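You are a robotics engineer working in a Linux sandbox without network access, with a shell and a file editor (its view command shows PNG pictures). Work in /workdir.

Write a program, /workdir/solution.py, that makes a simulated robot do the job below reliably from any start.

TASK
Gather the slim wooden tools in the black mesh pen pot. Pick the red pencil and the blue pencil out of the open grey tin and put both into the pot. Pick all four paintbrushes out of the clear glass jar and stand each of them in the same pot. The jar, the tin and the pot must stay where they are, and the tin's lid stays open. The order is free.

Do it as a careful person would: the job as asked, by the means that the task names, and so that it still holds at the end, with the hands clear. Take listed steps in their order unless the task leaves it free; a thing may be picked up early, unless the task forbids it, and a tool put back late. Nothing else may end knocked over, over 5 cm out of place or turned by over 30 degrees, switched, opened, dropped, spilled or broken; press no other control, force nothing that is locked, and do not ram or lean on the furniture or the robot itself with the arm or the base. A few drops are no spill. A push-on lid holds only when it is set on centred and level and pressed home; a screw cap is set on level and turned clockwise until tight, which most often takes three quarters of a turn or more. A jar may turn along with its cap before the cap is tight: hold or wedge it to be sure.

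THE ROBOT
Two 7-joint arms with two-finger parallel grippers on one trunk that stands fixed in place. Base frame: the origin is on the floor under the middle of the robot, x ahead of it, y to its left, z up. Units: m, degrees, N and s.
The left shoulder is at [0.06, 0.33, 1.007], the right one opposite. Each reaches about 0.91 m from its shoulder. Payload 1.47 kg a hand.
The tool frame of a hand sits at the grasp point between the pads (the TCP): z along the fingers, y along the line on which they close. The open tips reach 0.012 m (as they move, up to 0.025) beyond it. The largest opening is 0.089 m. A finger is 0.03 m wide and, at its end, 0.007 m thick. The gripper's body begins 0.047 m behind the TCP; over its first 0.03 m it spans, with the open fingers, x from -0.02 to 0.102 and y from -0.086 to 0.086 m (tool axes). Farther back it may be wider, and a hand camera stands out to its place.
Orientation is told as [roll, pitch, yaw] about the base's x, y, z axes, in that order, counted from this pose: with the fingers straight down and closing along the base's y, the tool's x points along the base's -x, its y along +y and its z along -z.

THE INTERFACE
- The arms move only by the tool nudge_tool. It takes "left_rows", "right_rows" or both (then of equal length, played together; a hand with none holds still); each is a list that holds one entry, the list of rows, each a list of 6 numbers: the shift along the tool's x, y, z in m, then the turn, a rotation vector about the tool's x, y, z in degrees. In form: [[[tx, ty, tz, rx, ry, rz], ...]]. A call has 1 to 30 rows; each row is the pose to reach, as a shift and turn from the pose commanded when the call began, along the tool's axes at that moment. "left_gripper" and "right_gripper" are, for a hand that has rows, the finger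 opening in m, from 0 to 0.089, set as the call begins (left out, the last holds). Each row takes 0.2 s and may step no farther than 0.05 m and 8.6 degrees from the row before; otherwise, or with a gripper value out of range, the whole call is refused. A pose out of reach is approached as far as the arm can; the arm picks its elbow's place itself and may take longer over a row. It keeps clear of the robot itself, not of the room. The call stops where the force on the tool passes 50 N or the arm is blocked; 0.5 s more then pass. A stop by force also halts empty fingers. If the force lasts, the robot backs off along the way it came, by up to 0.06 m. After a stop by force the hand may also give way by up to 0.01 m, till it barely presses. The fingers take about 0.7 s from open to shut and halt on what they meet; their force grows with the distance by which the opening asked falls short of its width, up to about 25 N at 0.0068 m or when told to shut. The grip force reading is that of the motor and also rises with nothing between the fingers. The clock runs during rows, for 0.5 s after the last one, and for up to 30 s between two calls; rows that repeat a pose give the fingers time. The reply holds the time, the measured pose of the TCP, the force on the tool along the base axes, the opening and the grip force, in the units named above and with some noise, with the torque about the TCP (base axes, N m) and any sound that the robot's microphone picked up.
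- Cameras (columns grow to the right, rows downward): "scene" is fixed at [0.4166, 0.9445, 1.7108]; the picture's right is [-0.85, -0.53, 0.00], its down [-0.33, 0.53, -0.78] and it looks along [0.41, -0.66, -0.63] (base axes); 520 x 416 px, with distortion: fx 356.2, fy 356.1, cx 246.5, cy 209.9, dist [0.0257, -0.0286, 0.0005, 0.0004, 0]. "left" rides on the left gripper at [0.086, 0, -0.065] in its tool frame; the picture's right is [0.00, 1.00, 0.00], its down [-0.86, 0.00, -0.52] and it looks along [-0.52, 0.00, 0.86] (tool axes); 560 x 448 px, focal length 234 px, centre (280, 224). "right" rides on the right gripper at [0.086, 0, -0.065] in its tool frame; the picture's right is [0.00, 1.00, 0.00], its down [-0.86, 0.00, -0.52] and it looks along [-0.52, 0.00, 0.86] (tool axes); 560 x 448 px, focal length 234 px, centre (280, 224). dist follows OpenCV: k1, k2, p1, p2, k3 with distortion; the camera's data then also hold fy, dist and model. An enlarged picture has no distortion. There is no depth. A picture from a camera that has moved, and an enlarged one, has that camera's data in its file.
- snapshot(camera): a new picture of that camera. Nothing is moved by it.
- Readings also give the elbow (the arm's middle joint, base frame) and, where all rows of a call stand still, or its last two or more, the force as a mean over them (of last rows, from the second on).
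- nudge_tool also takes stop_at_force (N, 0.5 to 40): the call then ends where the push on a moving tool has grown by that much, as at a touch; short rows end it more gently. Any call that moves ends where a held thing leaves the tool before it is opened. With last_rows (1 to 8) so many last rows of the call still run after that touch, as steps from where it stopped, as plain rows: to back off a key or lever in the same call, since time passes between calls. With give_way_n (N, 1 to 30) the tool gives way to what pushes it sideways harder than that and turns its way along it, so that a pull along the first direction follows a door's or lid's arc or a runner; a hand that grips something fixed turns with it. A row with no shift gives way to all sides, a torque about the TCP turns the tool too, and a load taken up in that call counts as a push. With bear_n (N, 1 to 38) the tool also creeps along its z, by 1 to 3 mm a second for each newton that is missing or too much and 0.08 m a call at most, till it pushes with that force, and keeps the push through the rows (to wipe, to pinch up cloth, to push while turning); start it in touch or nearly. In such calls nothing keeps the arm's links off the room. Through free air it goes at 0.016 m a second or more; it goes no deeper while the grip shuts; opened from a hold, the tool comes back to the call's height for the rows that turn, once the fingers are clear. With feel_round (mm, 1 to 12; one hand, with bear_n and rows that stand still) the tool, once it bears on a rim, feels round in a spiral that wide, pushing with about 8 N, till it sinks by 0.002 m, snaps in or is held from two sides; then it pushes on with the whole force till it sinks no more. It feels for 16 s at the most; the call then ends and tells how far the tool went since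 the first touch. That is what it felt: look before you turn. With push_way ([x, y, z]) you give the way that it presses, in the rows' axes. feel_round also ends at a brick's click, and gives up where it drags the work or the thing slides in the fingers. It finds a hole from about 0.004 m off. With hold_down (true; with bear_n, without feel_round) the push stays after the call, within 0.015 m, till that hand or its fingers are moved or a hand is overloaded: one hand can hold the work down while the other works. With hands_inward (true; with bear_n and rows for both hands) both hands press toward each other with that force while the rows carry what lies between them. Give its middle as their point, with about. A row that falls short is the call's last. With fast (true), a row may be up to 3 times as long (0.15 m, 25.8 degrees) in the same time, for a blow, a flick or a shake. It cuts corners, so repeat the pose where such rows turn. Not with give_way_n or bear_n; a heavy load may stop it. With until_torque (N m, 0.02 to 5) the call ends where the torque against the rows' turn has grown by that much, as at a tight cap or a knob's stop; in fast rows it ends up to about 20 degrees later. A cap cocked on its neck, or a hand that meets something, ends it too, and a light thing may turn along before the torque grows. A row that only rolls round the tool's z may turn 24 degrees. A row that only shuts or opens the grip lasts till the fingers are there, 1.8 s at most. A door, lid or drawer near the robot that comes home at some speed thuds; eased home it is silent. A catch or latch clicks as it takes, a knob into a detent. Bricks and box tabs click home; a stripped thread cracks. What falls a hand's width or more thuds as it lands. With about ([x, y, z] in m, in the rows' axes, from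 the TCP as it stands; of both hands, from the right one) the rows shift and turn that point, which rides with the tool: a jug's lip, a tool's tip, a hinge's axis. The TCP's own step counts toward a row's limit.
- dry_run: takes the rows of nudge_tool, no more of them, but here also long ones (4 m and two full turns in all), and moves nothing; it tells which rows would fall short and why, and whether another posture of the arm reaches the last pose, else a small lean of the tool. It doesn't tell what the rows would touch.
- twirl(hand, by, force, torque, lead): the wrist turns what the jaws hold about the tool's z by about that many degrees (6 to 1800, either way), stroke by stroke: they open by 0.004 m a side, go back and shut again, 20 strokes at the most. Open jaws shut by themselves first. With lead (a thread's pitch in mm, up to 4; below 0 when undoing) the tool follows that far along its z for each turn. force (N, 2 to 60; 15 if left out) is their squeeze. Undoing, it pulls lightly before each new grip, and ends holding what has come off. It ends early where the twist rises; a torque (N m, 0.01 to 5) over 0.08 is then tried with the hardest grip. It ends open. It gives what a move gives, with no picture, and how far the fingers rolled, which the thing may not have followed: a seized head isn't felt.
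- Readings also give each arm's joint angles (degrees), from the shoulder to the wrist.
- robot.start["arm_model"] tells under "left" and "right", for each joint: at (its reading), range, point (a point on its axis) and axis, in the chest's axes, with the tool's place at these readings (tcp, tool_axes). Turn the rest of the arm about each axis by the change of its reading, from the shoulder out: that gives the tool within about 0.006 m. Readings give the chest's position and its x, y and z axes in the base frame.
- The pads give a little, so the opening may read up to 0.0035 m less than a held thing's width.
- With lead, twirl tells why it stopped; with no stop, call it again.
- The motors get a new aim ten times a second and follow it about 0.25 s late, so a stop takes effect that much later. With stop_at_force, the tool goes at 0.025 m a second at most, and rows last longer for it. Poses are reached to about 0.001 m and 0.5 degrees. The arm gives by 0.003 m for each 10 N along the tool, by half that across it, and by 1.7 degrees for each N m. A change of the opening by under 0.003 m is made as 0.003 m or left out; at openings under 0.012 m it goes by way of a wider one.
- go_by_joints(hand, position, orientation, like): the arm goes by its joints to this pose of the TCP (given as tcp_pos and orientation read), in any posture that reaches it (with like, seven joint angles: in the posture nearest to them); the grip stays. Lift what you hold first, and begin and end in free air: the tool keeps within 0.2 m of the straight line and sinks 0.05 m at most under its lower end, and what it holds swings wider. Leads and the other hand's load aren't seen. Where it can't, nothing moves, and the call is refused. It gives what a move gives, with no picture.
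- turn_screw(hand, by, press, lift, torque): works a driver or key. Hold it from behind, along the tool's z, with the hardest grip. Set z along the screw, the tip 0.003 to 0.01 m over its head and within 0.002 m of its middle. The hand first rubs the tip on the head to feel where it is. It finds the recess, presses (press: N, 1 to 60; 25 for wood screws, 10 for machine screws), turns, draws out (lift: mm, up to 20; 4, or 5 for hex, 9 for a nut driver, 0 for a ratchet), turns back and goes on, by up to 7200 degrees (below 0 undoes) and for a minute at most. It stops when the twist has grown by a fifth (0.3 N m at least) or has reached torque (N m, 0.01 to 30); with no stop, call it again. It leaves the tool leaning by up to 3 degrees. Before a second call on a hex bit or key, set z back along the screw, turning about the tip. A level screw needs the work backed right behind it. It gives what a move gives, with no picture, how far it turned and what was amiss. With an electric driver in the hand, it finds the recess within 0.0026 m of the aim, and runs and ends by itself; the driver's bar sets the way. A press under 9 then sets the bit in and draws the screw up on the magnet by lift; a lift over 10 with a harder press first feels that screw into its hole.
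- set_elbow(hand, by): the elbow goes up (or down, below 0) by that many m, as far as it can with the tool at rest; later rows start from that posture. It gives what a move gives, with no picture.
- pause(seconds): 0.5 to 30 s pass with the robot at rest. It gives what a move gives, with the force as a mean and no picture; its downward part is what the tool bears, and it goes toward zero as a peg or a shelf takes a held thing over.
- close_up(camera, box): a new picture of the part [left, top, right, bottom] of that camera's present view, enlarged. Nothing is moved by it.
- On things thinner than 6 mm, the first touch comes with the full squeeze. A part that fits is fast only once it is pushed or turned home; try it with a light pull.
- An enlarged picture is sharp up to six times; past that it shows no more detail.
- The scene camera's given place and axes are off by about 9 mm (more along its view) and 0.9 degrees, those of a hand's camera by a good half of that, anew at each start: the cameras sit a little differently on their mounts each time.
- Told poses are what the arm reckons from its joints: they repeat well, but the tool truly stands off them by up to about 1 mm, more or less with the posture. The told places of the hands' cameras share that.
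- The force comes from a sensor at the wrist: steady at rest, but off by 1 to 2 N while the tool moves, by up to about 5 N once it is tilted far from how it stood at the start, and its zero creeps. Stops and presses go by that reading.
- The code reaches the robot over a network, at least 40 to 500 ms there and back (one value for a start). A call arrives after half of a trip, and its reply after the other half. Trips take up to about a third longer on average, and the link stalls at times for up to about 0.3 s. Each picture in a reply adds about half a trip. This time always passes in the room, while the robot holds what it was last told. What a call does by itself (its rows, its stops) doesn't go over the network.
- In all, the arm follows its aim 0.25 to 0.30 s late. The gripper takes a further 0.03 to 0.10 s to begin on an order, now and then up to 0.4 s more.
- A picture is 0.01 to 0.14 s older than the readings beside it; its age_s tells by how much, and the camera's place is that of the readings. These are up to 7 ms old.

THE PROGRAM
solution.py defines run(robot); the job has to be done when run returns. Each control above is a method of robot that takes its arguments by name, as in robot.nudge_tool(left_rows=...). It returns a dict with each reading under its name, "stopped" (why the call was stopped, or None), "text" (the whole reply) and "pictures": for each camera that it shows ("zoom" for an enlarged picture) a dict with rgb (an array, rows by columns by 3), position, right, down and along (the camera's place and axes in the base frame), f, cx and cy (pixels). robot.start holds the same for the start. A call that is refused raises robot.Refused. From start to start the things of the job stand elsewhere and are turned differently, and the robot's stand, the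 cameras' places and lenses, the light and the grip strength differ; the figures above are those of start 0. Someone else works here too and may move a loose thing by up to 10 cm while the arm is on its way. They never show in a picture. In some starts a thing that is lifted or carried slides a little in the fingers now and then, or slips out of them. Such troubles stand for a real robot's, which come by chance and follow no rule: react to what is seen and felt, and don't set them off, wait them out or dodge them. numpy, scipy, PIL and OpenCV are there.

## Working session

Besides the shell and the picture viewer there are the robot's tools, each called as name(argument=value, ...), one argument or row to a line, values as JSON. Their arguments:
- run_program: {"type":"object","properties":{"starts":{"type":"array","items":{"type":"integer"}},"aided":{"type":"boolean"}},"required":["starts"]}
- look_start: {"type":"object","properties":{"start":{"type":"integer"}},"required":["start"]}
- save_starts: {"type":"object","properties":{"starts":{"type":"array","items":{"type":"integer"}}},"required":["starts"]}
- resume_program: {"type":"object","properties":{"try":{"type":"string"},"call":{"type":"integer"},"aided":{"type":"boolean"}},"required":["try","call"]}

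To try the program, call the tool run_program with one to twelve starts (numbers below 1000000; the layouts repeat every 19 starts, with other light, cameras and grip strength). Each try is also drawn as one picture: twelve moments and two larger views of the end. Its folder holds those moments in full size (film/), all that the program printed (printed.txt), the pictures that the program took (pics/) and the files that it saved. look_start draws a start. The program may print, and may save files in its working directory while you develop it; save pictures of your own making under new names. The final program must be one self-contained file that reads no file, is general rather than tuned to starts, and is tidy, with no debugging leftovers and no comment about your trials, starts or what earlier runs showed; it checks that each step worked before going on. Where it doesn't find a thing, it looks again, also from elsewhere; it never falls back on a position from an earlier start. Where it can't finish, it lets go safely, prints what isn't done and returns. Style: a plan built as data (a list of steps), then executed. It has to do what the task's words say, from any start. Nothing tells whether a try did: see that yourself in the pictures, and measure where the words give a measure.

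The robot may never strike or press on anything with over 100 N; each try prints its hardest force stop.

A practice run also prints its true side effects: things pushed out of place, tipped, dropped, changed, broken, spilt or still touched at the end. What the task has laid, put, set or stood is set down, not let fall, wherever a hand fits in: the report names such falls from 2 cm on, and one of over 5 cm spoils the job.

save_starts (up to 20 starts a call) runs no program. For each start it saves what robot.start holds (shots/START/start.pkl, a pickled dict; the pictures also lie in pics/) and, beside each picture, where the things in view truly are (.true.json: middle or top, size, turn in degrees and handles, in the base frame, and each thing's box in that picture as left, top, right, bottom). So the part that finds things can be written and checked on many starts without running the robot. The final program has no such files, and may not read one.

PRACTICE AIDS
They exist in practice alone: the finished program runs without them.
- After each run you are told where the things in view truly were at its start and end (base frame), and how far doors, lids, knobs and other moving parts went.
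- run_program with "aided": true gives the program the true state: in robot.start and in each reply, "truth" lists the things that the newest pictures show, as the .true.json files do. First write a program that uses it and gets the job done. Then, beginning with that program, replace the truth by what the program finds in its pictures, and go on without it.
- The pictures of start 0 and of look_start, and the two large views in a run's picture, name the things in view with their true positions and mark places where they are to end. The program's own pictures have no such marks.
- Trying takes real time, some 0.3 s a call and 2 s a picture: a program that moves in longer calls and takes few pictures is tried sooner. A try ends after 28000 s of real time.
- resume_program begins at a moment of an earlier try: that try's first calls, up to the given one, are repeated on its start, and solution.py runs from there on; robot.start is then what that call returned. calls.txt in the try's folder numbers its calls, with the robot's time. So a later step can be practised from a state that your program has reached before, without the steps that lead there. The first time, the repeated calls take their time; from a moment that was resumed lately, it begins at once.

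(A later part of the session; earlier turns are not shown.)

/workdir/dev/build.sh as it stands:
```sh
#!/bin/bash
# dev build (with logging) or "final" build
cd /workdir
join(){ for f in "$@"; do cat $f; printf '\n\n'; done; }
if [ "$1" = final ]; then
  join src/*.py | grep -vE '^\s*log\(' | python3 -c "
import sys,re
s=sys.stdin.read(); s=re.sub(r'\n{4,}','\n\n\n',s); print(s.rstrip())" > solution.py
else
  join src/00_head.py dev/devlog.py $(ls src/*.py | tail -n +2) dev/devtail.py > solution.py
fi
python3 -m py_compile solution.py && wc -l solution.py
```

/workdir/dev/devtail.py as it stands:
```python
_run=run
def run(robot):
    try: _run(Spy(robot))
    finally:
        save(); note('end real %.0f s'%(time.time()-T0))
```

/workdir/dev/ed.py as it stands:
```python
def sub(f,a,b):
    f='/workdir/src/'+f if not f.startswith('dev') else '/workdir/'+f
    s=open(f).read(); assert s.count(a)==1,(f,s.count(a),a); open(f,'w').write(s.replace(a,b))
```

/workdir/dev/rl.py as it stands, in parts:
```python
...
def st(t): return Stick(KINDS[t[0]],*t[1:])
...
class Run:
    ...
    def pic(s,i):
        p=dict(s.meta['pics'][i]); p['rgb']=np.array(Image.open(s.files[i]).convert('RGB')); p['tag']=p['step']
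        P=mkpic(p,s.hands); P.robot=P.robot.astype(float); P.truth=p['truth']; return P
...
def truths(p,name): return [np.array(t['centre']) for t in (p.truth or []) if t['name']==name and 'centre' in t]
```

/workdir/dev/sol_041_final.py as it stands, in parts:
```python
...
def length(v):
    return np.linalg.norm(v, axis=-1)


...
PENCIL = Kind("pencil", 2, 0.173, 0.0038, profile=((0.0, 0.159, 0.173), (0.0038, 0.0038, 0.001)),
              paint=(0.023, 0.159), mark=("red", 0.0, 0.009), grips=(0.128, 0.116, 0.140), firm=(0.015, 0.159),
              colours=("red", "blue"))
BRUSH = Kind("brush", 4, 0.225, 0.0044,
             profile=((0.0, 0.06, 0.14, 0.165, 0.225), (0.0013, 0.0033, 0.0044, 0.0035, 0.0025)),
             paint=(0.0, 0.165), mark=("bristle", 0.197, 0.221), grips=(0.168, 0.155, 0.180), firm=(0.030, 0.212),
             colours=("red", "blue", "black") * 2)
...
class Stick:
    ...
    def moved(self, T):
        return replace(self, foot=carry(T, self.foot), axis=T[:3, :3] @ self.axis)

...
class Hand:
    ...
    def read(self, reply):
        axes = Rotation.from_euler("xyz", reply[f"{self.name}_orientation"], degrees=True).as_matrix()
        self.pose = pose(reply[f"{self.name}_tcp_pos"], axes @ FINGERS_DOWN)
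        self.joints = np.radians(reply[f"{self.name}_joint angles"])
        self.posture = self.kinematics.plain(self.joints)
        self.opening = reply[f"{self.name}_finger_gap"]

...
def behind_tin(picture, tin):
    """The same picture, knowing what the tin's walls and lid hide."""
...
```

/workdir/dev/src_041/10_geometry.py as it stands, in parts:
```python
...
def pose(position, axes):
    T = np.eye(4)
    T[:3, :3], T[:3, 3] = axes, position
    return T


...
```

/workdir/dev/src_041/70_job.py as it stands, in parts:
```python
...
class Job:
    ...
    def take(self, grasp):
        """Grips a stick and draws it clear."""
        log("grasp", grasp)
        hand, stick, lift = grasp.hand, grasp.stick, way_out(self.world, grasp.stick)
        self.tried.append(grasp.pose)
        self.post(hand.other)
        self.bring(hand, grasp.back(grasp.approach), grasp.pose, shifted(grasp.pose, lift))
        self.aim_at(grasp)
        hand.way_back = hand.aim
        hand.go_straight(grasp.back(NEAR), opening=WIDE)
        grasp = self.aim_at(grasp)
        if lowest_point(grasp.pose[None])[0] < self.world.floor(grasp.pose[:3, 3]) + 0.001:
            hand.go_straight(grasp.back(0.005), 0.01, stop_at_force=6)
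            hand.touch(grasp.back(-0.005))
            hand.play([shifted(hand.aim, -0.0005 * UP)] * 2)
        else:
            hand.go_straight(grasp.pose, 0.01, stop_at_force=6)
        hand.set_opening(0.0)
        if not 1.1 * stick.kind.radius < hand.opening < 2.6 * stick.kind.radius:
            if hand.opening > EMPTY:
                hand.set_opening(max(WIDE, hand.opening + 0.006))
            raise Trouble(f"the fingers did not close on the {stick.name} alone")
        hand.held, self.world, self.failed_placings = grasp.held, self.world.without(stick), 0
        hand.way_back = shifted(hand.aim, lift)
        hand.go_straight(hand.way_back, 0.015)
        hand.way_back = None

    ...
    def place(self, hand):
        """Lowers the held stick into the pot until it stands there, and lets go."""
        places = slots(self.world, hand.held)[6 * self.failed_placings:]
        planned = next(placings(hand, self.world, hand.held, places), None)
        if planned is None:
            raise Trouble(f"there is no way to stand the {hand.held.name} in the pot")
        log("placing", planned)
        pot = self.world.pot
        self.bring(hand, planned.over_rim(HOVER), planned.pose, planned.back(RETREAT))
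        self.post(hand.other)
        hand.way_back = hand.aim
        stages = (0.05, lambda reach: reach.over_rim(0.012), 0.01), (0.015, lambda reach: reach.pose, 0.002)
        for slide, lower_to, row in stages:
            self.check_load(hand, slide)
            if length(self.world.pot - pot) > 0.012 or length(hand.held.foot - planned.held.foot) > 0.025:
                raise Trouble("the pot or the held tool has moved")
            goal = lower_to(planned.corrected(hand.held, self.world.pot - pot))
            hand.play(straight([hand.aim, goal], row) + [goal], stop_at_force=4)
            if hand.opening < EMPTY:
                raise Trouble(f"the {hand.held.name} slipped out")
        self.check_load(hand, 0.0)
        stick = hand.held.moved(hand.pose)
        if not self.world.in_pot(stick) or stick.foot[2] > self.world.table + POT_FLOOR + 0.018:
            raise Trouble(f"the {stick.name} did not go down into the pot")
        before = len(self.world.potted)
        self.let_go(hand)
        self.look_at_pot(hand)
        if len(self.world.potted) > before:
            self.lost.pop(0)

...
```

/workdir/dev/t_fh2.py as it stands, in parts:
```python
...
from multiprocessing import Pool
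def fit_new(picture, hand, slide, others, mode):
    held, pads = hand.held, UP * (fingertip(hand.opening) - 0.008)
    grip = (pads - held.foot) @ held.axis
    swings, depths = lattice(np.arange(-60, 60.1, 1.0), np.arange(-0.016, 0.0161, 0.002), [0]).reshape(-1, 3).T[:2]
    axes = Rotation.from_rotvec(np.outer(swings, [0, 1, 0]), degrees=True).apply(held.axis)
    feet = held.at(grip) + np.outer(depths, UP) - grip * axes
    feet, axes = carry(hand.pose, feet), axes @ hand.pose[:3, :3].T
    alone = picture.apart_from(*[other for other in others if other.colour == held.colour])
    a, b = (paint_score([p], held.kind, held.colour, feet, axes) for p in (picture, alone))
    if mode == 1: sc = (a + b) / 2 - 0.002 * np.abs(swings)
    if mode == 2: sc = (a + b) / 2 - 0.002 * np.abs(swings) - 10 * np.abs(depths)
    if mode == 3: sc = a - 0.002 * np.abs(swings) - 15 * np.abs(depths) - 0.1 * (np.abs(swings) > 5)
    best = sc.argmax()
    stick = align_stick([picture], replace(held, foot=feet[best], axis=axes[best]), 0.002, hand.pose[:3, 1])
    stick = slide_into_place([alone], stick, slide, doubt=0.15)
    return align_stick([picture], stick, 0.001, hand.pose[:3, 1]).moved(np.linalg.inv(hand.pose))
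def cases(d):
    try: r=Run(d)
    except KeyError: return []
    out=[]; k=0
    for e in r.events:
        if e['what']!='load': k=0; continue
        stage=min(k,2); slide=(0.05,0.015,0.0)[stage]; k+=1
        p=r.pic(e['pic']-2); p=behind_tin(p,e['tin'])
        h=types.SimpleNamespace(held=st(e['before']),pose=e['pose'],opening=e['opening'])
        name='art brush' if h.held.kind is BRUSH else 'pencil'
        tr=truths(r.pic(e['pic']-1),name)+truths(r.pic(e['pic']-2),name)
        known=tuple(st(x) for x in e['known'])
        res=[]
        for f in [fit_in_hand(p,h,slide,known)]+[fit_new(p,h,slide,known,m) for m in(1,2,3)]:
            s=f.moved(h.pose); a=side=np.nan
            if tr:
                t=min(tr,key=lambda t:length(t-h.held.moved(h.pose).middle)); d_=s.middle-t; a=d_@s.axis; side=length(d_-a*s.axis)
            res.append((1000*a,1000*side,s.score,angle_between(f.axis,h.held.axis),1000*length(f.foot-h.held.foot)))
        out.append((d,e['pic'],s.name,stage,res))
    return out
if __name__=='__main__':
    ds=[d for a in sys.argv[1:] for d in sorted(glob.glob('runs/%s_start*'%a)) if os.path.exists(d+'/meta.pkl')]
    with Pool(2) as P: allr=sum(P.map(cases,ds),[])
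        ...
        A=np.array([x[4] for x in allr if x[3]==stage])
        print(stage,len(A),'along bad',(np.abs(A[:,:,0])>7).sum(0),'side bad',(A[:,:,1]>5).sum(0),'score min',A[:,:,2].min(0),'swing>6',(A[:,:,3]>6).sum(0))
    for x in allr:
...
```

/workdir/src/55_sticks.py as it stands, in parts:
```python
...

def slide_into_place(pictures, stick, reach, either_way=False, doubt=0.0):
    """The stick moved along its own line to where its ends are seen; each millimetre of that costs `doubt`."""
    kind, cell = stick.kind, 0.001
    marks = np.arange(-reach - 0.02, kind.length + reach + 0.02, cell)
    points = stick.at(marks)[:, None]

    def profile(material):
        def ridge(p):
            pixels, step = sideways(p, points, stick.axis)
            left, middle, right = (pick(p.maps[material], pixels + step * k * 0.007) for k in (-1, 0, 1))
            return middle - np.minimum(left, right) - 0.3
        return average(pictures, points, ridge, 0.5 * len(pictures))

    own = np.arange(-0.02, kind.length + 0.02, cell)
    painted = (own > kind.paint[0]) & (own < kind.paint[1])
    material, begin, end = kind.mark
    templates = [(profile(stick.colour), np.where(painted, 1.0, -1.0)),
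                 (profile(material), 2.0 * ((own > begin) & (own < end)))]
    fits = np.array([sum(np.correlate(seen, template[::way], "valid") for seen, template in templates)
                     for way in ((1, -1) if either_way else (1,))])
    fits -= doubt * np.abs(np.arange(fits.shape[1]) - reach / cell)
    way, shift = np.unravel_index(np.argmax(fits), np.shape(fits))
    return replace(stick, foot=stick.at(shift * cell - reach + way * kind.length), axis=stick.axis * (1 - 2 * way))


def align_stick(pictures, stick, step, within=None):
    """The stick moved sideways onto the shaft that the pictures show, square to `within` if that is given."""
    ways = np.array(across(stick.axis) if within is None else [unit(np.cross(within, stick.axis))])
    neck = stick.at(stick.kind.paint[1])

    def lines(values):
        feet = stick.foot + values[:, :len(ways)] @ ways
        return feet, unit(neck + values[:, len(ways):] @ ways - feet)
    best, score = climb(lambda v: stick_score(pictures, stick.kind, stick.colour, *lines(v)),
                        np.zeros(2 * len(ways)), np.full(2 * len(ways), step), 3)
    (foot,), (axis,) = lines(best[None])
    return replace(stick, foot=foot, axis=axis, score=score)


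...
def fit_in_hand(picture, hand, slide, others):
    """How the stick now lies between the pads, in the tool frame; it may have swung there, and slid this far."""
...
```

View /workdir/dev/m.png

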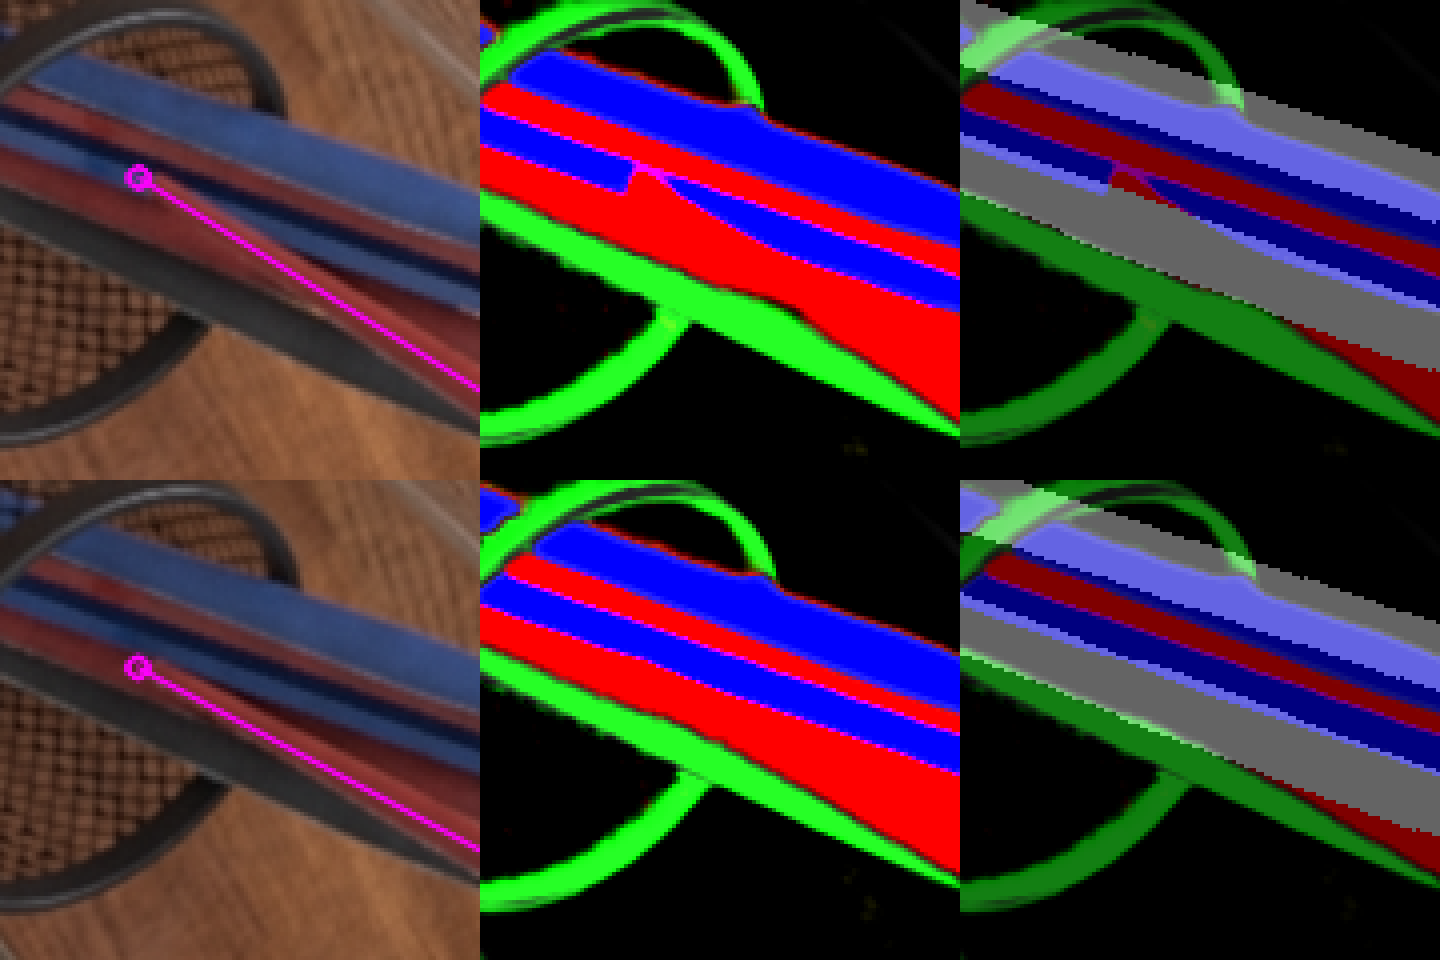

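```bash
cd /workdir && cat > dev/t_fh3.py <<'EOF'
exec(open('/workdir/dev/t_fh2.py').read().split('def fit_new')[0])
src=open('src/55_sticks.py').read()
a=src.index('def slide_into_place'); b=src.index('def align_stick')
body=src[a:b]
SL={0:slide_into_place}
for k,new in((1,'(np.maximum(profile(material),0), 2.0 *'),(2,'(np.maximum(profile(material),-0.07), 2.0 *'),(3,'(np.maximum(profile(material),0)*(kind is PENCIL), 2.0 *')):
    ns=dict(globals()); exec(body.replace('(profile(material), 2.0 *',new),ns); SL[k]=ns['slide_into_place']
def fit_var(p,h,slide,known,k):
    globals()['slide_into_place']=SL[k]
    return fit_in_hand(p,h,slide,known)
def cases(d):
    try: r=Run(d)
    except KeyError: return []
    out=[]; k=0
    for e in r.events:
        if e['what']!='load': k=0; continue
        stage=min(k,2); slide=(0.05,0.015,0.0)[stage]; k+=1
        if stage==2: continue
        p=r.pic(e['pic']-2); p=behind_tin(p,e['tin'])
        h=types.SimpleNamespace(held=st(e['before']),pose=e['pose'],opening=e['opening'])
        name='art brush' if h.held.kind is BRUSH else 'pencil'
        tr=truths(r.pic(e['pic']-1),name)+truths(r.pic(e['pic']-2),name)
        known=tuple(st(x) for x in e['known'])
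        res=[]
        for f in [fit_var(p,h,slide,known,m) for m in range(4)]:
            s=f.moved(h.pose); a=side=np.nan
            if tr:
                t=min(tr,key=lambda t:length(t-h.held.moved(h.pose).middle)); d_=s.middle-t; a=d_@s.axis; side=length(d_-a*s.axis)
            res.append((1000*a,1000*side,1000*length(f.foot-h.held.foot)))
        out.append((d,e['pic'],s.name,stage,res))
    return out
if __name__=='__main__':
    ds=[d for a in sys.argv[1:] for d in sorted(glob.glob('runs/%s_start*'%a)) if os.path.exists(d+'/meta.pkl')]
    with Pool(2) as P: allr=sum(P.map(cases,ds),[])
    for stage in range(2):
      for kind in('pencil','brush'):
        A=np.array([x[4] for x in allr if x[3]==stage and kind in x[2]])
        print(stage,kind,len(A),np.isfinite(A[:,0,0]).sum(),'along bad',(np.abs(A[:,:,0])>7).sum(0),'rms',np.sqrt(np.nanmean(A[:,:,0]**2,0)),'moved>7',(A[:,:,2]>7).sum(0))
    for x in allr:
        A=np.array(x[4])
        if np.ptp(A[:,2])>4 or np.abs(A[:,0]).max()>7: print(x[0],x[1],x[2],x[3],np.round(A,1).tolist())
EOF
time python3 dev/t_fh3.py 022 023 027 028 030 032 033
```

```text
0 pencil 156 156 along bad [0 0 0 0] rms [1.2379 1.2351 1.2306 1.2351] moved>7 [4 4 4 4]
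0 brush 328 328 along bad [ 6 12 11 23] rms [2.4231 2.8591 2.6602 4.0571] moved>7 [33 39 37 49]
1 pencil 146 146 along bad [0 0 0 0] rms [1.1102 1.1102 1.1102 1.1102] moved>7 [0 0 0 0]
1 brush 312 312 along bad [ 5 16 15 42] rms [2.3075 3.16   2.9533 4.6765] moved>7 [17 30 28 58]
runs/022_start38 94 black brush 0 [[9.1, 2.5, 38.0], [9.1, 2.5, 38.0], [9.1, 2.5, 38.0], [9.1, 2.5, 38.0]]
runs/022_start38 96 black brush 1 [[-13.9, 2.8, 16.0], [-13.9, 2.8, 16.0], [-13.9, 2.8, 16.0], [-13.9, 2.8, 16.0]]
runs/022_start39 100 red brush 0 [[3.5, 0.3, 4.2], [7.5, 0.3, 8.2], [7.5, 0.3, 8.2], [14.5, 0.6, 15.2]]
runs/022_start39 102 red brush 1 [[4.0, 0.3, 4.0], [7.0, 0.3, 7.0], [5.0, 0.4, 5.0], [11.0, 0.5, 11.0]]
runs/022_start39 134 blue brush 1 [[4.2, 1.3, 3.2], [11.2, 1.5, 10.0], [11.2, 1.5, 10.0], [11.2, 1.5, 10.0]]
runs/022_start41 343 blue brush 1 [[-0.0, 0.8, 2.0], [7.0, 1.5, 8.7], [7.0, 1.5, 8.7], [7.0, 1.5, 8.7]]
runs/022_start43 82 red brush 1 [[1.2, 1.4, 3.0], [7.2, 1.2, 9.1], [7.2, 1.2, 9.1], [11.2, 1.1, 13.0]]
runs/022_start43 116 black brush 1 [[-1.2, 2.0, 0.5], [-1.2, 2.0, 0.5], [-1.2, 2.0, 0.5], [7.8, 2.1, 9.0]]
runs/022_start43 150 blue brush 1 [[0.5, 2.2, 2.1], [0.5, 2.2, 2.1], [0.5, 2.2, 2.1], [6.5, 2.4, 8.0]]
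runs/022_start44 65 red brush 0 [[-0.8, 2.7, 3.2], [10.2, 3.0, 11.3], [10.2, 3.0, 11.3], [11.2, 2.3, 12.6]]
runs/022_start44 125 red brush 0 [[1.0, 1.9, 1.4], [1.0, 1.9, 1.4], [1.0, 1.9, 1.4], [12.0, 1.6, 12.0]]
runs/022_start44 143 red brush 1 [[1.9, 1.0, 2.3], [1.9, 1.0, 2.3], [1.9, 1.0, 2.3], [12.9, 1.2, 13.1]]
runs/022_start44 275 blue brush 0 [[-0.3, 1.6, 4.0], [-0.3, 1.6, 4.0], [-0.3, 1.6, 4.0], [19.7, 1.6, 16.0]]
runs/023_start47 100 black brush 1 [[2.3, 2.6, 1.1], [2.3, 2.6, 1.1], [2.3, 2.6, 1.1], [-7.7, 2.6, 11.0]]
runs/023_start47 124 blue brush 1 [[13.9, 4.0, 16.1], [13.9, 4.0, 16.1], [13.9, 4.0, 16.1], [13.9, 4.0, 16.1]]
runs/023_start47 207 red brush 0 [[4.6, 2.7, 6.1], [15.6, 2.8, 16.3], [4.6, 2.7, 6.1], [15.6, 2.8, 16.3]]
runs/023_start52 121 black brush 0 [[6.3, 0.5, 1.3], [12.3, 0.3, 7.2], [7.3, 0.6, 2.3], [20.3, 0.4, 15.2]]
runs/023_start52 123 black brush 1 [[5.1, 1.8, 5.4], [7.1, 1.0, 5.0], [7.1, 1.0, 5.0], [20.1, 1.4, 16.8]]
runs/023_start53 377 red brush 0 [[-24.9, 1.0, 52.0], [-24.9, 1.0, 52.0], [-24.9, 1.0, 52.0], [-24.9, 1.0, 52.0]]
runs/023_start53 384 red brush 1 [[1.4, 1.4, 2.4], [1.4, 1.4, 2.4], [1.4, 1.4, 2.4], [7.4, 0.5, 8.0]]
runs/023_start54 95 black brush 0 [[2.1, 0.6, 5.7], [10.1, 0.5, 11.9], [10.1, 0.5, 11.9], [13.1, 0.5, 14.6]]
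runs/023_start54 121 red brush 1 [[2.8, 1.1, 3.5], [10.8, 1.3, 11.1], [10.8, 1.3, 11.1], [10.8, 1.3, 11.1]]
runs/027_start57 68 red brush 1 [[-4.3, 1.9, 6.0], [-4.3, 1.9, 6.0], [-4.3, 1.9, 6.0], [-10.3, 1.5, 0.3]]
runs/027_start57 88 black brush 1 [[-1.0, 0.5, 0.2], [-1.0, 0.5, 0.2], [-1.0, 0.5, 0.2], [-12.0, 0.4, 11.0]]
runs/027_start57 132 red brush 1 [[3.9, 2.0, 5.0], [6.9, 2.5, 8.0], [6.9, 2.5, 8.0], [8.9, 2.4, 10.0]]
runs/027_start58 56 red brush 0 [[-0.3, 1.6, 2.4], [9.7, 1.6, 10.2], [9.7, 1.6, 10.2], [9.7, 1.6, 10.2]]
runs/027_start58 104 black brush 0 [[0.8, 1.8, 2.6], [0.8, 1.8, 2.6], [0.8, 1.8, 2.6], [8.8, 1.9, 6.2]]
runs/027_start59 58 red brush 1 [[0.2, 0.7, 1.4], [0.2, 0.7, 1.4], [0.2, 0.7, 1.4], [9.2, 0.9, 10.0]]
runs/027_start59 90 blue brush 1 [[-0.5, 2.5, 0.2], [-0.5, 2.5, 0.2], [-0.5, 2.5, 0.2], [10.5, 2.4, 11.0]]
runs/027_start60 99 blue brush 1 [[2.2, 4.6, 3.3], [2.2, 4.6, 3.3], [2.2, 4.6, 3.3], [10.1, 4.2, 11.1]]
runs/027_start61 58 red brush 1 [[2.6, 4.5, 4.0], [8.5, 3.5, 10.0], [8.5, 3.5, 10.0], [8.5, 3.5, 10.0]]
runs/027_start61 106 red brush 1 [[-0.8, 2.7, 0.3], [-0.8, 2.7, 0.3], [-0.8, 2.7, 0.3], [9.1, 2.2, 10.0]]
runs/027_start62 74 black brush 1 [[2.9, 2.7, 6.2], [4.9, 2.5, 8.1], [4.9, 2.5, 8.1], [10.9, 2.5, 14.0]]
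runs/027_start62 97 blue brush 0 [[13.6, 4.6, 17.5], [13.6, 4.6, 17.5], [13.6, 4.6, 17.5], [13.6, 4.6, 17.5]]
runs/027_start63 74 red brush 1 [[0.2, 2.1, 1.2], [13.2, 2.3, 14.1], [13.2, 2.3, 14.1], [13.2, 2.3, 14.1]]
runs/027_start65 72 black brush 0 [[-7.6, 0.7, 7.7], [-7.6, 0.7, 7.7], [-7.6, 0.7, 7.7], [-7.6, 0.7, 7.7]]
runs/027_start65 88 red brush 0 [[1.1, 1.6, 3.1], [1.1, 1.6, 3.1], [1.1, 1.6, 3.1], [16.1, 1.4, 17.2]]
runs/027_start65 90 red brush 1 [[0.7, 2.1, 1.4], [0.7, 2.1, 1.4], [0.7, 2.1, 1.4], [14.7, 2.6, 15.0]]
runs/027_start66 58 red brush 1 [[4.4, 1.0, 3.5], [8.4, 1.1, 7.1], [7.4, 1.1, 6.2], [14.4, 1.4, 13.0]]
runs/027_start66 74 black brush 1 [[1.8, 1.1, 0.0], [1.8, 1.1, 0.0], [1.8, 1.1, 0.0], [-10.2, 1.2, 12.0]]
runs/027_start66 90 blue brush 1 [[4.7, 2.3, 6.0], [11.7, 2.5, 13.0], [11.7, 2.5, 13.0], [11.7, 2.5, 13.0]]
runs/027_start67 56 red brush 0 [[13.0, 2.6, 14.2], [13.0, 2.6, 14.2], [13.0, 2.6, 14.2], [13.0, 2.6, 14.2]]
runs/027_start67 90 black brush 1 [[0.0, 1.2, 0.3], [0.0, 1.2, 0.3], [0.0, 1.2, 0.3], [5.0, 1.3, 5.0]]
runs/028_start71 305 black brush 1 [[0.4, 1.1, 1.0], [-6.6, 1.1, 6.0], [-6.6, 1.1, 6.0], [-8.6, 0.7, 8.0]]
runs/028_start72 74 black brush 1 [[-0.4, 0.9, 0.5], [-7.4, 0.9, 7.0], [-7.4, 0.9, 7.0], [-8.4, 0.9, 8.0]]
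runs/028_start73 56 red brush 0 [[-0.9, 1.1, 0.7], [-0.9, 1.1, 0.7], [-0.9, 1.1, 0.7], [11.1, 1.0, 12.0]]
runs/028_start73 90 black brush 1 [[-6.7, 0.7, 5.0], [-6.7, 0.7, 5.0], [-6.7, 0.7, 5.0], [-7.7, 0.7, 6.0]]
runs/028_start79 78 black brush 0 [[-0.6, 1.8, 3.6], [-0.6, 1.8, 3.6], [-0.6, 1.8, 3.6], [7.4, 1.4, 5.5]]
runs/030_start88 104 red brush 0 [[-11.6, 1.1, 11.1], [-11.6, 1.1, 11.1], [-11.6, 1.1, 11.1], [18.4, 1.5, 19.1]]
runs/030_start88 106 red brush 1 [[-11.6, 1.7, 15.0], [-11.6, 1.7, 15.0], [-11.6, 1.7, 15.0], [-11.6, 1.7, 15.0]]
runs/030_start90 74 black brush 1 [[2.3, 1.3, 1.0], [2.3, 1.3, 1.0], [2.3, 1.3, 1.0], [-10.7, 1.4, 12.0]]
runs/030_start90 104 red brush 0 [[0.4, 1.4, 1.9], [0.4, 1.4, 1.9], [0.4, 1.4, 1.9], [15.4, 2.0, 16.9]]
runs/030_start91 72 black brush 0 [[-0.9, 0.2, 4.8], [-0.9, 0.2, 4.8], [-0.9, 0.2, 4.8], [12.1, 0.6, 9.4]]
runs/030_start91 74 black brush 1 [[-1.1, 1.1, 0.0], [-1.1, 1.1, 0.0], [-1.1, 1.1, 0.0], [3.9, 1.1, 5.0]]
runs/032_start106 74 black brush 1 [[0.1, 1.3, 0.3], [0.1, 1.3, 0.3], [0.1, 1.3, 0.3], [-5.9, 1.4, 6.0]]
runs/032_start112 72 black brush 0 [[1.1, 1.9, 1.7], [1.1, 1.9, 1.7], [1.1, 1.9, 1.7], [8.1, 1.4, 7.2]]
runs/032_start113 74 black brush 1 [[0.7, 1.3, 0.0], [0.7, 1.3, 0.0], [0.7, 1.3, 0.0], [-9.3, 1.5, 10.0]]
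runs/032_start114 74 black brush 1 [[-8.5, 1.8, 7.0], [-8.5, 1.8, 7.0], [-8.5, 1.8, 7.0], [-10.5, 1.9, 9.0]]
runs/032_start116 74 black brush 1 [[-1.6, 1.8, 1.0], [-8.6, 1.7, 8.0], [-8.6, 1.7, 8.0], [-8.6, 1.7, 8.0]]
runs/032_start118 74 black brush 1 [[-5.6, 0.7, 8.0], [18.4, 0.7, 16.0], [-5.6, 0.7, 8.0], [18.4, 0.7, 16.0]]
runs/032_start119 106 black brush 1 [[0.4, 1.2, 0.5], [0.4, 1.2, 0.5], [0.4, 1.2, 0.5], [-10.6, 1.4, 11.0]]
runs/033_start18 74 black brush 0 [[2.5, 1.3, 0.5], [2.5, 1.3, 0.5], [2.5, 1.3, 0.5], [9.5, 1.3, 7.0]]
runs/033_start18 76 black brush 1 [[2.9, 1.7, 0.0], [2.9, 1.7, 0.0], [2.9, 1.7, 0.0], [-8.1, 1.9, 11.0]]
runs/033_start20 111 black brush 1 [[-1.7, 3.3, 1.0], [-4.7, 3.3, 4.0], [-4.7, 3.3, 4.0], [-7.7, 3.3, 7.0]]
runs/033_start30 156 red brush 1 [[0.6, 1.6, 1.0], [0.6, 1.6, 1.0], [0.6, 1.6, 1.0], [7.6, 1.3, 8.0]]
runs/033_start30 199 black brush 1 [[-0.8, 2.2, 0.3], [-0.8, 2.2, 0.3], [-0.8, 2.2, 0.3], [-6.8, 2.2, 6.0]]
runs/033_start34 166 black brush 0 [[1.5, 0.7, 4.0], [1.5, 0.7, 4.0], [1.5, 0.7, 4.0], [-9.5, 0.6, 13.5]]
runs/033_start35 178 red brush 1 [[-9.5, 1.7, 9.1], [-0.5, 2.9, 0.0], [-0.5, 2.9, 0.0], [-0.5, 2.9, 0.0]]
runs/033_start36 133 red brush 1 [[3.4, 1.8, 3.2], [3.4, 1.8, 3.2], [3.4, 1.8, 3.2], [15.4, 1.3, 15.0]]
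runs/033_start36 149 black brush 1 [[3.9, 1.6, 1.4], [10.9, 1.6, 8.0], [10.9, 1.6, 8.0], [15.9, 1.7, 13.0]]
runs/033_start86 177 black brush 1 [[-0.7, 0.6, 0.0], [-4.7, 0.7, 4.0], [-0.7, 0.6, 0.0], [-5.7, 0.6, 5.0]]
runs/033_start86 219 red brush 1 [[-0.3, 1.2, 1.2], [-0.3, 1.2, 1.2], [-0.3, 1.2, 1.2], [5.7, 1.0, 7.1]]
runs/033_start87 208 black brush 1 [[-0.0, 1.3, 0.3], [-0.0, 1.3, 0.3], [-0.0, 1.3, 0.3], [-10.0, 1.1, 10.0]]
runs/033_start93 100 black brush 1 [[-3.0, 0.7, 3.0], [-4.0, 0.7, 4.0], [-4.0, 0.7, 4.0], [-9.0, 0.7, 9.1]]
real	1m56.676s
user	3m40.630s
sys	0m9.048s
```

```bash
cd /workdir && python3 - <<'EOF'
exec(open('dev/ed.py').read())
sub('70_job.py','''        if not 1.1 * stick.kind.radius < hand.opening < 2.6 * stick.kind.radius:
''','''        radius = np.interp((hand.pose[:3, 3] - stick.foot) @ stick.axis, *stick.kind.profile)
        if not min(1.4 * radius, 1.1 * stick.kind.radius) < hand.opening < 2.6 * stick.kind.radius:
''')
sub('70_job.py','POT_FLOOR + 0.018:','POT_FLOOR + 0.02:')
EOF
cat src/00_head.py src/10_geometry.py src/50_find.py
```

```text
"""Gathers the pencils from the tin and the paintbrushes from the jar in the pen pot."""

import contextlib
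import copy
import itertools
from collections.abc import Callable
from dataclasses import dataclass, replace
from functools import cached_property

import cv2
import numpy as np
from scipy import ndimage, optimize
from scipy.spatial.transform import Rotation

# ---------------------------------------------------------------- geometry

UP = np.array([0.0, 0.0, 1.0])
FINGERS_DOWN = np.diag([-1.0, 1.0, -1.0])


def unit(v):
    v = np.asarray(v, float)
    return v / np.linalg.norm(v, axis=-1, keepdims=True)


def length(v):
    return np.linalg.norm(v, axis=-1)


def lack(have, want):
    return np.maximum(0, want - have)


def level(azimuth):
    """Horizontal unit vector at this azimuth (degrees)."""
    a = np.radians(azimuth)
    return np.stack([np.cos(a), np.sin(a), np.zeros_like(a)], -1)


def azimuth_of(v):
    return np.degrees(np.arctan2(v[..., 1], v[..., 0]))


def turn(axis, degrees):
    return Rotation.from_rotvec(unit(axis) * np.radians(degrees)).as_matrix()


def angle_between(a, b):
    return np.degrees(np.arccos(np.clip(unit(a) @ unit(b), -1, 1)))


def across(axis):
    """Two unit vectors square to the axis and to each other."""
    u = unit(np.cross(axis, UP if abs(axis[2]) < 0.9 else [1.0, 0.0, 0.0]))
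    return u, np.cross(axis, u)


def line(a, b, spacing):
    return np.linspace(a, b, int(np.ceil(np.linalg.norm(np.subtract(b, a)) / spacing)) + 1)


def ring(centre, radius, count):
    return centre + radius * level(np.arange(count) * 360.0 / count)


def pose(position, axes):
    T = np.eye(4)
    T[:3, :3], T[:3, 3] = axes, position
    return T


def frame(position, y, z):
    """Pose with its z axis along z and its y axis as near to y as can be."""
    z = unit(z)
    x = unit(np.cross(y, z))
    return pose(position, np.column_stack([x, np.cross(z, x), z]))


def shifted(T, by):
    return pose(T[:3, 3] + by, T[:3, :3])


def carry(T, points):
    return points @ T[:3, :3].T + T[:3, 3]


def step_between(A, B):
    """Shift (m) and turn (degrees) from pose A to pose B, in A's axes."""
    D = np.linalg.inv(A) @ B
    return np.r_[D[:3, 3], Rotation.from_matrix(D[:3, :3]).as_rotvec(degrees=True)]


def stepped(A, step):
    return A @ pose(step[:3], Rotation.from_rotvec(step[3:], degrees=True).as_matrix())


def straight(waypoints, shift=0.02, angle=6.0):
    """Poses on straight lines through the waypoints, without the first one."""
    path = []
    for A, B in zip(waypoints, waypoints[1:]):
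        step = step_between(A, B)
        n = int(max(1, np.ceil(length(step[:3]) / shift), np.ceil(length(step[3:]) / angle)))
        path += [stepped(A, step * (i + 1) / n) for i in range(n)]
    return path


def pointing(position, heading, tilt, spin=0.0):
    """Fingers tilted from straight down toward the heading; at spin 0 the camera is on top."""
    axes = turn(UP, heading) @ turn([0, 1, 0], -tilt) @ FINGERS_DOWN @ turn(UP, 180 + spin)
    return pose(position, axes)


class Kinematics:
    """One arm's joints, for foreseeing which poses it reaches and where its links go."""

    EASY = np.radians([15, 0, 0, 70, 0, 50, 0])
    WEIGHT = np.array([0.4, 0.3, 1.0, 0.1, 0.6, 0.1, 0.25])

    def __init__(self, start, hand):
        model = start["arm_model"][hand]
        chest = pose(start["chest position"], np.transpose(start["chest axes"]))
        self.axes = unit(model["axis"]) @ chest[:3, :3].T
        self.points = carry(chest, np.array(model["point"]))
        self.at = np.radians(model["at"])
        self.low, self.high = np.radians(np.transpose(model["range"]) + [[6], [-6]])
        self.low[3] = np.radians(26)   # the arm never stretches out fully
        _, y, z = model["tool_axes"]
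        self.tool = chest @ frame(model["tcp"], y, z)
        self.shoulder = self.points[0]

    def plain(self, q):
        """The shoulder holds the upper arm in any place by two sets of angles; this is the plainer one."""
        half_turn = np.pi * np.sign(q[0] - q[2])
        twin = np.r_[q[0] - half_turn, -q[1], q[2] + half_turn, q[3:]]
        return min(q, twin, key=lambda angles: length(angles - self.EASY))

    def forward(self, q):
        """Tool poses, joint points and joint axes for an array of postures."""
        R, t = np.broadcast_to(np.eye(3), (len(q), 3, 3)), np.zeros((len(q), 3))
        points, axes = [], []
        for axis, point, by in zip(self.axes, self.points, (q - self.at).T):
            points.append(R @ point + t)
            axes.append(R @ axis)
            R = R @ Rotation.from_rotvec(by[:, None] * axis).as_matrix()
            t = points[-1] - R @ point
        T = np.tile(np.eye(4), (len(q), 1, 1))
        T[:, :3, :3], T[:, :3, 3] = R @ self.tool[:3, :3], R @ self.tool[:3, 3] + t
        return T, np.stack(points, 1), np.stack(axes, 1)

    def solve(self, goals, q, rounds, relax=0.0):
        """Postures near q for the goal poses, and which of them are reached."""
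        for i in range(rounds + 1):
            T, points, axes = self.forward(q)
            twist = Rotation.from_matrix(goals[:, :3, :3] @ T[:, :3, :3].transpose(0, 2, 1))
            miss = np.hstack([goals[:, :3, 3] - T[:, :3, 3], 0.3 * twist.as_rotvec()])
            if i == rounds:
                return q, length(miss) < 0.002
            J = np.concatenate([np.cross(axes, T[:, None, :3, 3] - points), 0.3 * axes], 2)
            inverse = J @ np.linalg.inv(J.transpose(0, 2, 1) @ J + 1e-4 * np.eye(6))
            drift = (relax if i < rounds - 4 else 0.0) * self.WEIGHT * (self.EASY - q)
            dq = drift + np.einsum("nij,nj->ni", inverse, miss - np.einsum("nij,ni->nj", J, drift))
            dq /= np.maximum(1, np.abs(dq).max(1, keepdims=True) / 0.35)
            q = np.clip(q + dq, self.low, self.high)

    def postures(self, goals):
        """The easiest posture for each goal pose, and its strain (infinite if out of reach)."""
        seeds = self.EASY + np.radians([[0, 0, 0, 0, 0, 0, roll] for roll in (-110, 0, 110)])
        goals = np.asarray(goals)
        q, reached = self.solve(np.repeat(goals, len(seeds), 0), np.tile(seeds, (len(goals), 1)), 40, 0.5)
        near_limit = np.maximum(0, 0.35 - np.minimum(q - self.low, self.high - q))
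        near_limit[:, 5] = np.maximum(0, 0.55 - q[:, 5])   # a nearly straight wrist may flip over
        strain = (q - self.EASY) ** 2 @ self.WEIGHT + 20 * (near_limit ** 2).sum(1)
        strain = np.where(reached & (q[:, 5] > 0.15), strain, np.inf).reshape(len(goals), -1)
        best = strain.argmin(1) + np.arange(len(goals)) * len(seeds)
        return q[best], strain.min(1)

    def follow(self, q, path):
        """The postures along a short path that begins near posture q, or None if it leaves the reach."""
        postures, reached = self.solve(np.array(path), np.tile(q, (len(path), 1)), 8)
        return postures if reached.all() else None
# ---------------------------------------------------------------- finding the pot, the jar and the tin

def climb(score, start, steps, halvings=4):
    """The parameters near the start that score best; score takes many sets at once."""
    best, steps = np.array(start, float), np.array(steps, float)
    moves = np.array(list(itertools.product((0, -1, 1), repeat=len(best))))
    for _ in range(6 * halvings):
        values = score(best + moves * steps)
        i = values.argmax()
        best = best + moves[i] * steps
        if i == 0:
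            steps, halvings = steps / 2, halvings - 1
            if halvings == 0:
                break
    return best, values[i]


def average(pictures, points, measure, least=1.0):
    """Mean of a measure over sets of points in all the pictures that show them.

    A set that is shown less than `least` times over counts as nothing for the rest."""
    shown = np.array([p.shows(points) for p in pictures])
    total = (np.array([measure(p) for p in pictures]) * shown).sum((0, -1))
    return total / np.maximum(shown.sum((0, -1)), least * points.shape[-2])


def rim_score(pictures, bases, radius, height, margin):
    """How well a dark ring shows at the top of a vessel standing on each base."""
    inner, rim, outer = (bases[:, None] + ring(UP * height, r, 32) for r in radius + np.array([-margin, 0, margin]))

    def ridge(p):
        dark = p.maps["dark"]
        return p.sample(dark, rim) - (p.sample(dark, inner) + p.sample(dark, outer)) / 2
    return average(pictures, rim, ridge)


def pot_score(pictures, bases):
    bottom = bases[:, None] + np.vstack([ring(UP * POT_FLOOR, r, 8) for r in (0.015, 0.032)])
    plain = average(pictures, bottom, lambda p: p.sample(p.maps["grey"], bottom))
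    return rim_score(pictures, bases, POT_RADIUS - 0.0005, POT_HEIGHT - 0.005, 0.007) * (0.4 + 0.6 * plain)


def jar_score(pictures, bases):
    return rim_score(pictures, bases, JAR_RADIUS - 0.0015, JAR_HEIGHT - 0.001, 0.005)


def around(centre, reach):
    return (centre[0] - reach, centre[0] + reach), (centre[1] - reach, centre[1] + reach)


def find_vessel(pictures, score, table, area, cell):
    """The base of the round vessel that scores best in the area, and its score."""
    bases = plan_grid(table, cell, area).reshape(-1, 3)
    values = np.concatenate([score(pictures, part) for part in np.array_split(bases, len(bases) // 4000 + 1)])
    rough = bases[values.argmax(), :2]
    base, value = climb(lambda xy: score(pictures, xy @ np.eye(2, 3) + UP * table), rough, [cell / 2] * 2, 3)
    return np.r_[base, table], value


def find_bunch(pictures, table):
    """Roughly where coloured handles stand at the height of the jar's upper half, and how clearly."""
    layers = []
    for height in np.arange(0.07, 0.16, 0.01):
        points = plan_grid(table + height, 0.004)[:, :, None]
        layers.append(sum(average(pictures, points, lambda p: p.sample(p.maps[colour], points), 3) ** 2
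                          for colour in ("red", "blue")))
    votes = ndimage.gaussian_filter(np.mean(layers, 0), 3)
    return plan_grid(table, 0.004)[np.unravel_index(votes.argmax(), votes.shape)], votes.max()


def tin_poses(values, table):
    poses = np.tile(np.eye(4), (len(values), 1, 1))
    poses[:, :3, :3] = Rotation.from_euler("z", values[:, 2:], degrees=True).as_matrix()
    poses[:, :2, 3], poses[:, 2, 3] = values[:, :2], table
    return poses


def rectangle(depth, width):
    return lattice([-depth / 2, depth / 2], [-width / 2, width / 2], [0.0]).reshape(4, 3)[[0, 1, 3, 2, 0]]


def tin_edges():
    """Points on the rim and on the lid's outline, and the edges' directions there."""
    rim = rectangle(TIN_DEPTH, TIN_WIDTH)
    lid = carry(lid_pose(np.eye(4)), rectangle(LID_DEPTH, LID_WIDTH)[:, ::-1])
    pairs = [pair for outline in (rim + UP * TIN_HEIGHT, lid) for pair in zip(outline, outline[1:])]
    return (np.vstack([np.linspace(a, b, 12)[1:-1] for a, b in pairs]),
            np.vstack([np.tile(unit(b - a), (10, 1)) for a, b in pairs]))


def sideways(picture, points, directions):
    """Pixels of points on lines, and the picture's step for one metre across those lines."""
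    pixels, depth = picture.project(points)
    run = picture.project(points + 0.005 * directions)[0] - pixels
    return pixels, unit(run[..., ::-1] * [1, -1] + 1e-9) * (picture.f / depth)[..., None]


def tin_edge_score(pictures, poses, blur):
    points, directions = tin_edges()
    points, directions = placed(poses, balls(points, 0))[..., :3], directions @ poses[:, :3, :3].transpose(0, 2, 1)

    def contrast(p):
        pixels, step = sideways(p, points, directions)
        left, middle, right = (pick(p.logs, pixels + k * blur * step) for k in (-1, 0, 1))
        return np.tanh(length(left - middle)) + np.tanh(length(right - middle)) + np.tanh(length(left - right))
    return average(pictures, points, contrast) / 3


def tin_bulk_score(pictures, poses):
    """Grey on the tin's rim and lid, and no grey around its open sides."""
    edges = tin_edges()[0]
    rim, lid = edges[:40:3], edges[40::3]
    body = np.vstack([part + 0.15 * (part.mean(0) - part) for part in (rim, lid)])
    beside = np.vstack([edges[:20:2], edges[30:40:2]]) * [1.4, 1.3, 1]
    body, beside = (placed(poses, balls(points, 0))[..., :3] for points in (body, beside))
    return (average(pictures, body, lambda p: p.sample(p.maps["grey"], body))
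            - 0.5 * average(pictures, beside, lambda p: p.sample(p.maps["grey"], beside)))


def refine_tin(pictures, tin, reach):
    """The tin's pose near the given one that fits its edges best, and its score."""
    table, values = tin[2, 3], np.r_[tin[:2, 3], azimuth_of(tin[:3, 0])]
    near = values + lattice(*[np.linspace(-r, r, 7) for r in (reach, reach, 400 * reach)]).reshape(-1, 3)
    values = near[tin_edge_score(pictures, tin_poses(near, table), reach / 3).argmax()]
    for blur in (0.003, 0.0015):
        values, score = climb(lambda v: tin_edge_score(pictures, tin_poses(v, table), blur), values, [blur, blur, 1], 3)
    return tin_poses(values[None], table)[0], score


def find_tin(pictures, table):
    """The tin's pose anywhere on the bench, and its score."""
    spots = plan_grid(table + TIN_HEIGHT, 0.02).reshape(-1, 1, 3)
    patches = spots + ring(0 * UP, 0.04, 8)
    spots = spots[average(pictures, patches, lambda p: p.sample(p.maps["grey"], patches), 2) > 0.75, 0, :2]
    if not len(spots):
        return None, 0.0
    values = np.array([[*spot, yaw] for spot in spots for yaw in range(-180, 180, 15)])
    bulk = np.concatenate([tin_bulk_score(pictures, tin_poses(part, table))
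                           for part in np.array_split(values, len(values) // 3000 + 1)])
    found = []
    for start in values[np.argsort(-bulk)[:3]]:
        rough, _ = climb(lambda v: tin_bulk_score(pictures, tin_poses(v, table)), start, [0.01, 0.01, 8], 2)
        tin, score = refine_tin(pictures, tin_poses(rough[None], table)[0], 0.015)
        found.append((tin, score * tin_bulk_score(pictures, tin[None])[0]))
    return max(found, key=lambda pair: pair[1])


def behind_tin(picture, tin):
    """The same picture, knowing what the tin's walls and lid hide."""
    corners = rectangle(TIN_DEPTH, TIN_WIDTH)
    walls = [(tin @ frame((a + b + UP * TIN_HEIGHT) / 2, UP, a + b), [length(b - a) / 2, TIN_HEIGHT / 2])
             for a, b in zip(corners, corners[1:])]
    lid = lid_pose(tin) @ frame([LID_THICKNESS, 0, 0], UP, [1, 0, 0]), [LID_WIDTH / 2, LID_DEPTH / 2]
    rest, rays = copy.copy(picture), picture.coarse_rays()
    rest.free_depth = picture.free_depth
    for plate, half in walls + [lid]:
        T = np.linalg.inv(plate) @ picture.camera
        sight = rays @ T[:3, :3].T
        depth = -T[2, 3] / (sight[..., 2] + 1e-12)
        hit = (depth > 0) & (np.abs(T[:2, 3] + depth[..., None] * sight[..., :2]) < half).all(-1)
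        rest.free_depth = np.where(hit, np.minimum(rest.free_depth, depth + 0.003), rest.free_depth)
    return rest
```

```bash
cd /workdir && dev/build.sh final && python3 dev/unused.py && cp solution.py dev/sol_042_final.py && rm -rf dev/src_042 && cp -r src dev/src_042 && diff dev/sol_041_final.py solution.py
```

```text
1994 solution.py
undefined []
long lines []
1156,1157d1155
<     best = (paint_score([picture], held.kind, held.colour, feet, axes) - 0.002 * np.abs(swings)).argmax()
<     stick = align_stick([picture], replace(held, foot=feet[best], axis=axes[best]), 0.002, hand.pose[:3, 1])
1158a1157,1159
>     seen = np.mean([paint_score([p], held.kind, held.colour, feet, axes) for p in (picture, alone)], 0)
>     best = (seen - 0.002 * np.abs(swings) - 10 * np.abs(depths)).argmax()
>     stick = align_stick([picture], replace(held, foot=feet[best], axis=axes[best]), 0.002, hand.pose[:3, 1])
1797c1798,1799
<         if not 1.1 * stick.kind.radius < hand.opening < 2.6 * stick.kind.radius:
---
>         radius = np.interp((hand.pose[:3, 3] - stick.foot) @ stick.axis, *stick.kind.profile)
>         if not min(1.4 * radius, 1.1 * stick.kind.radius) < hand.opening < 2.6 * stick.kind.radius:
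1841c1843
<         if not self.world.in_pot(stick) or stick.foot[2] > self.world.table + POT_FLOOR + 0.018:
---
>         if not self.world.in_pot(stick) or stick.foot[2] > self.world.table + POT_FLOOR + 0.02:
```

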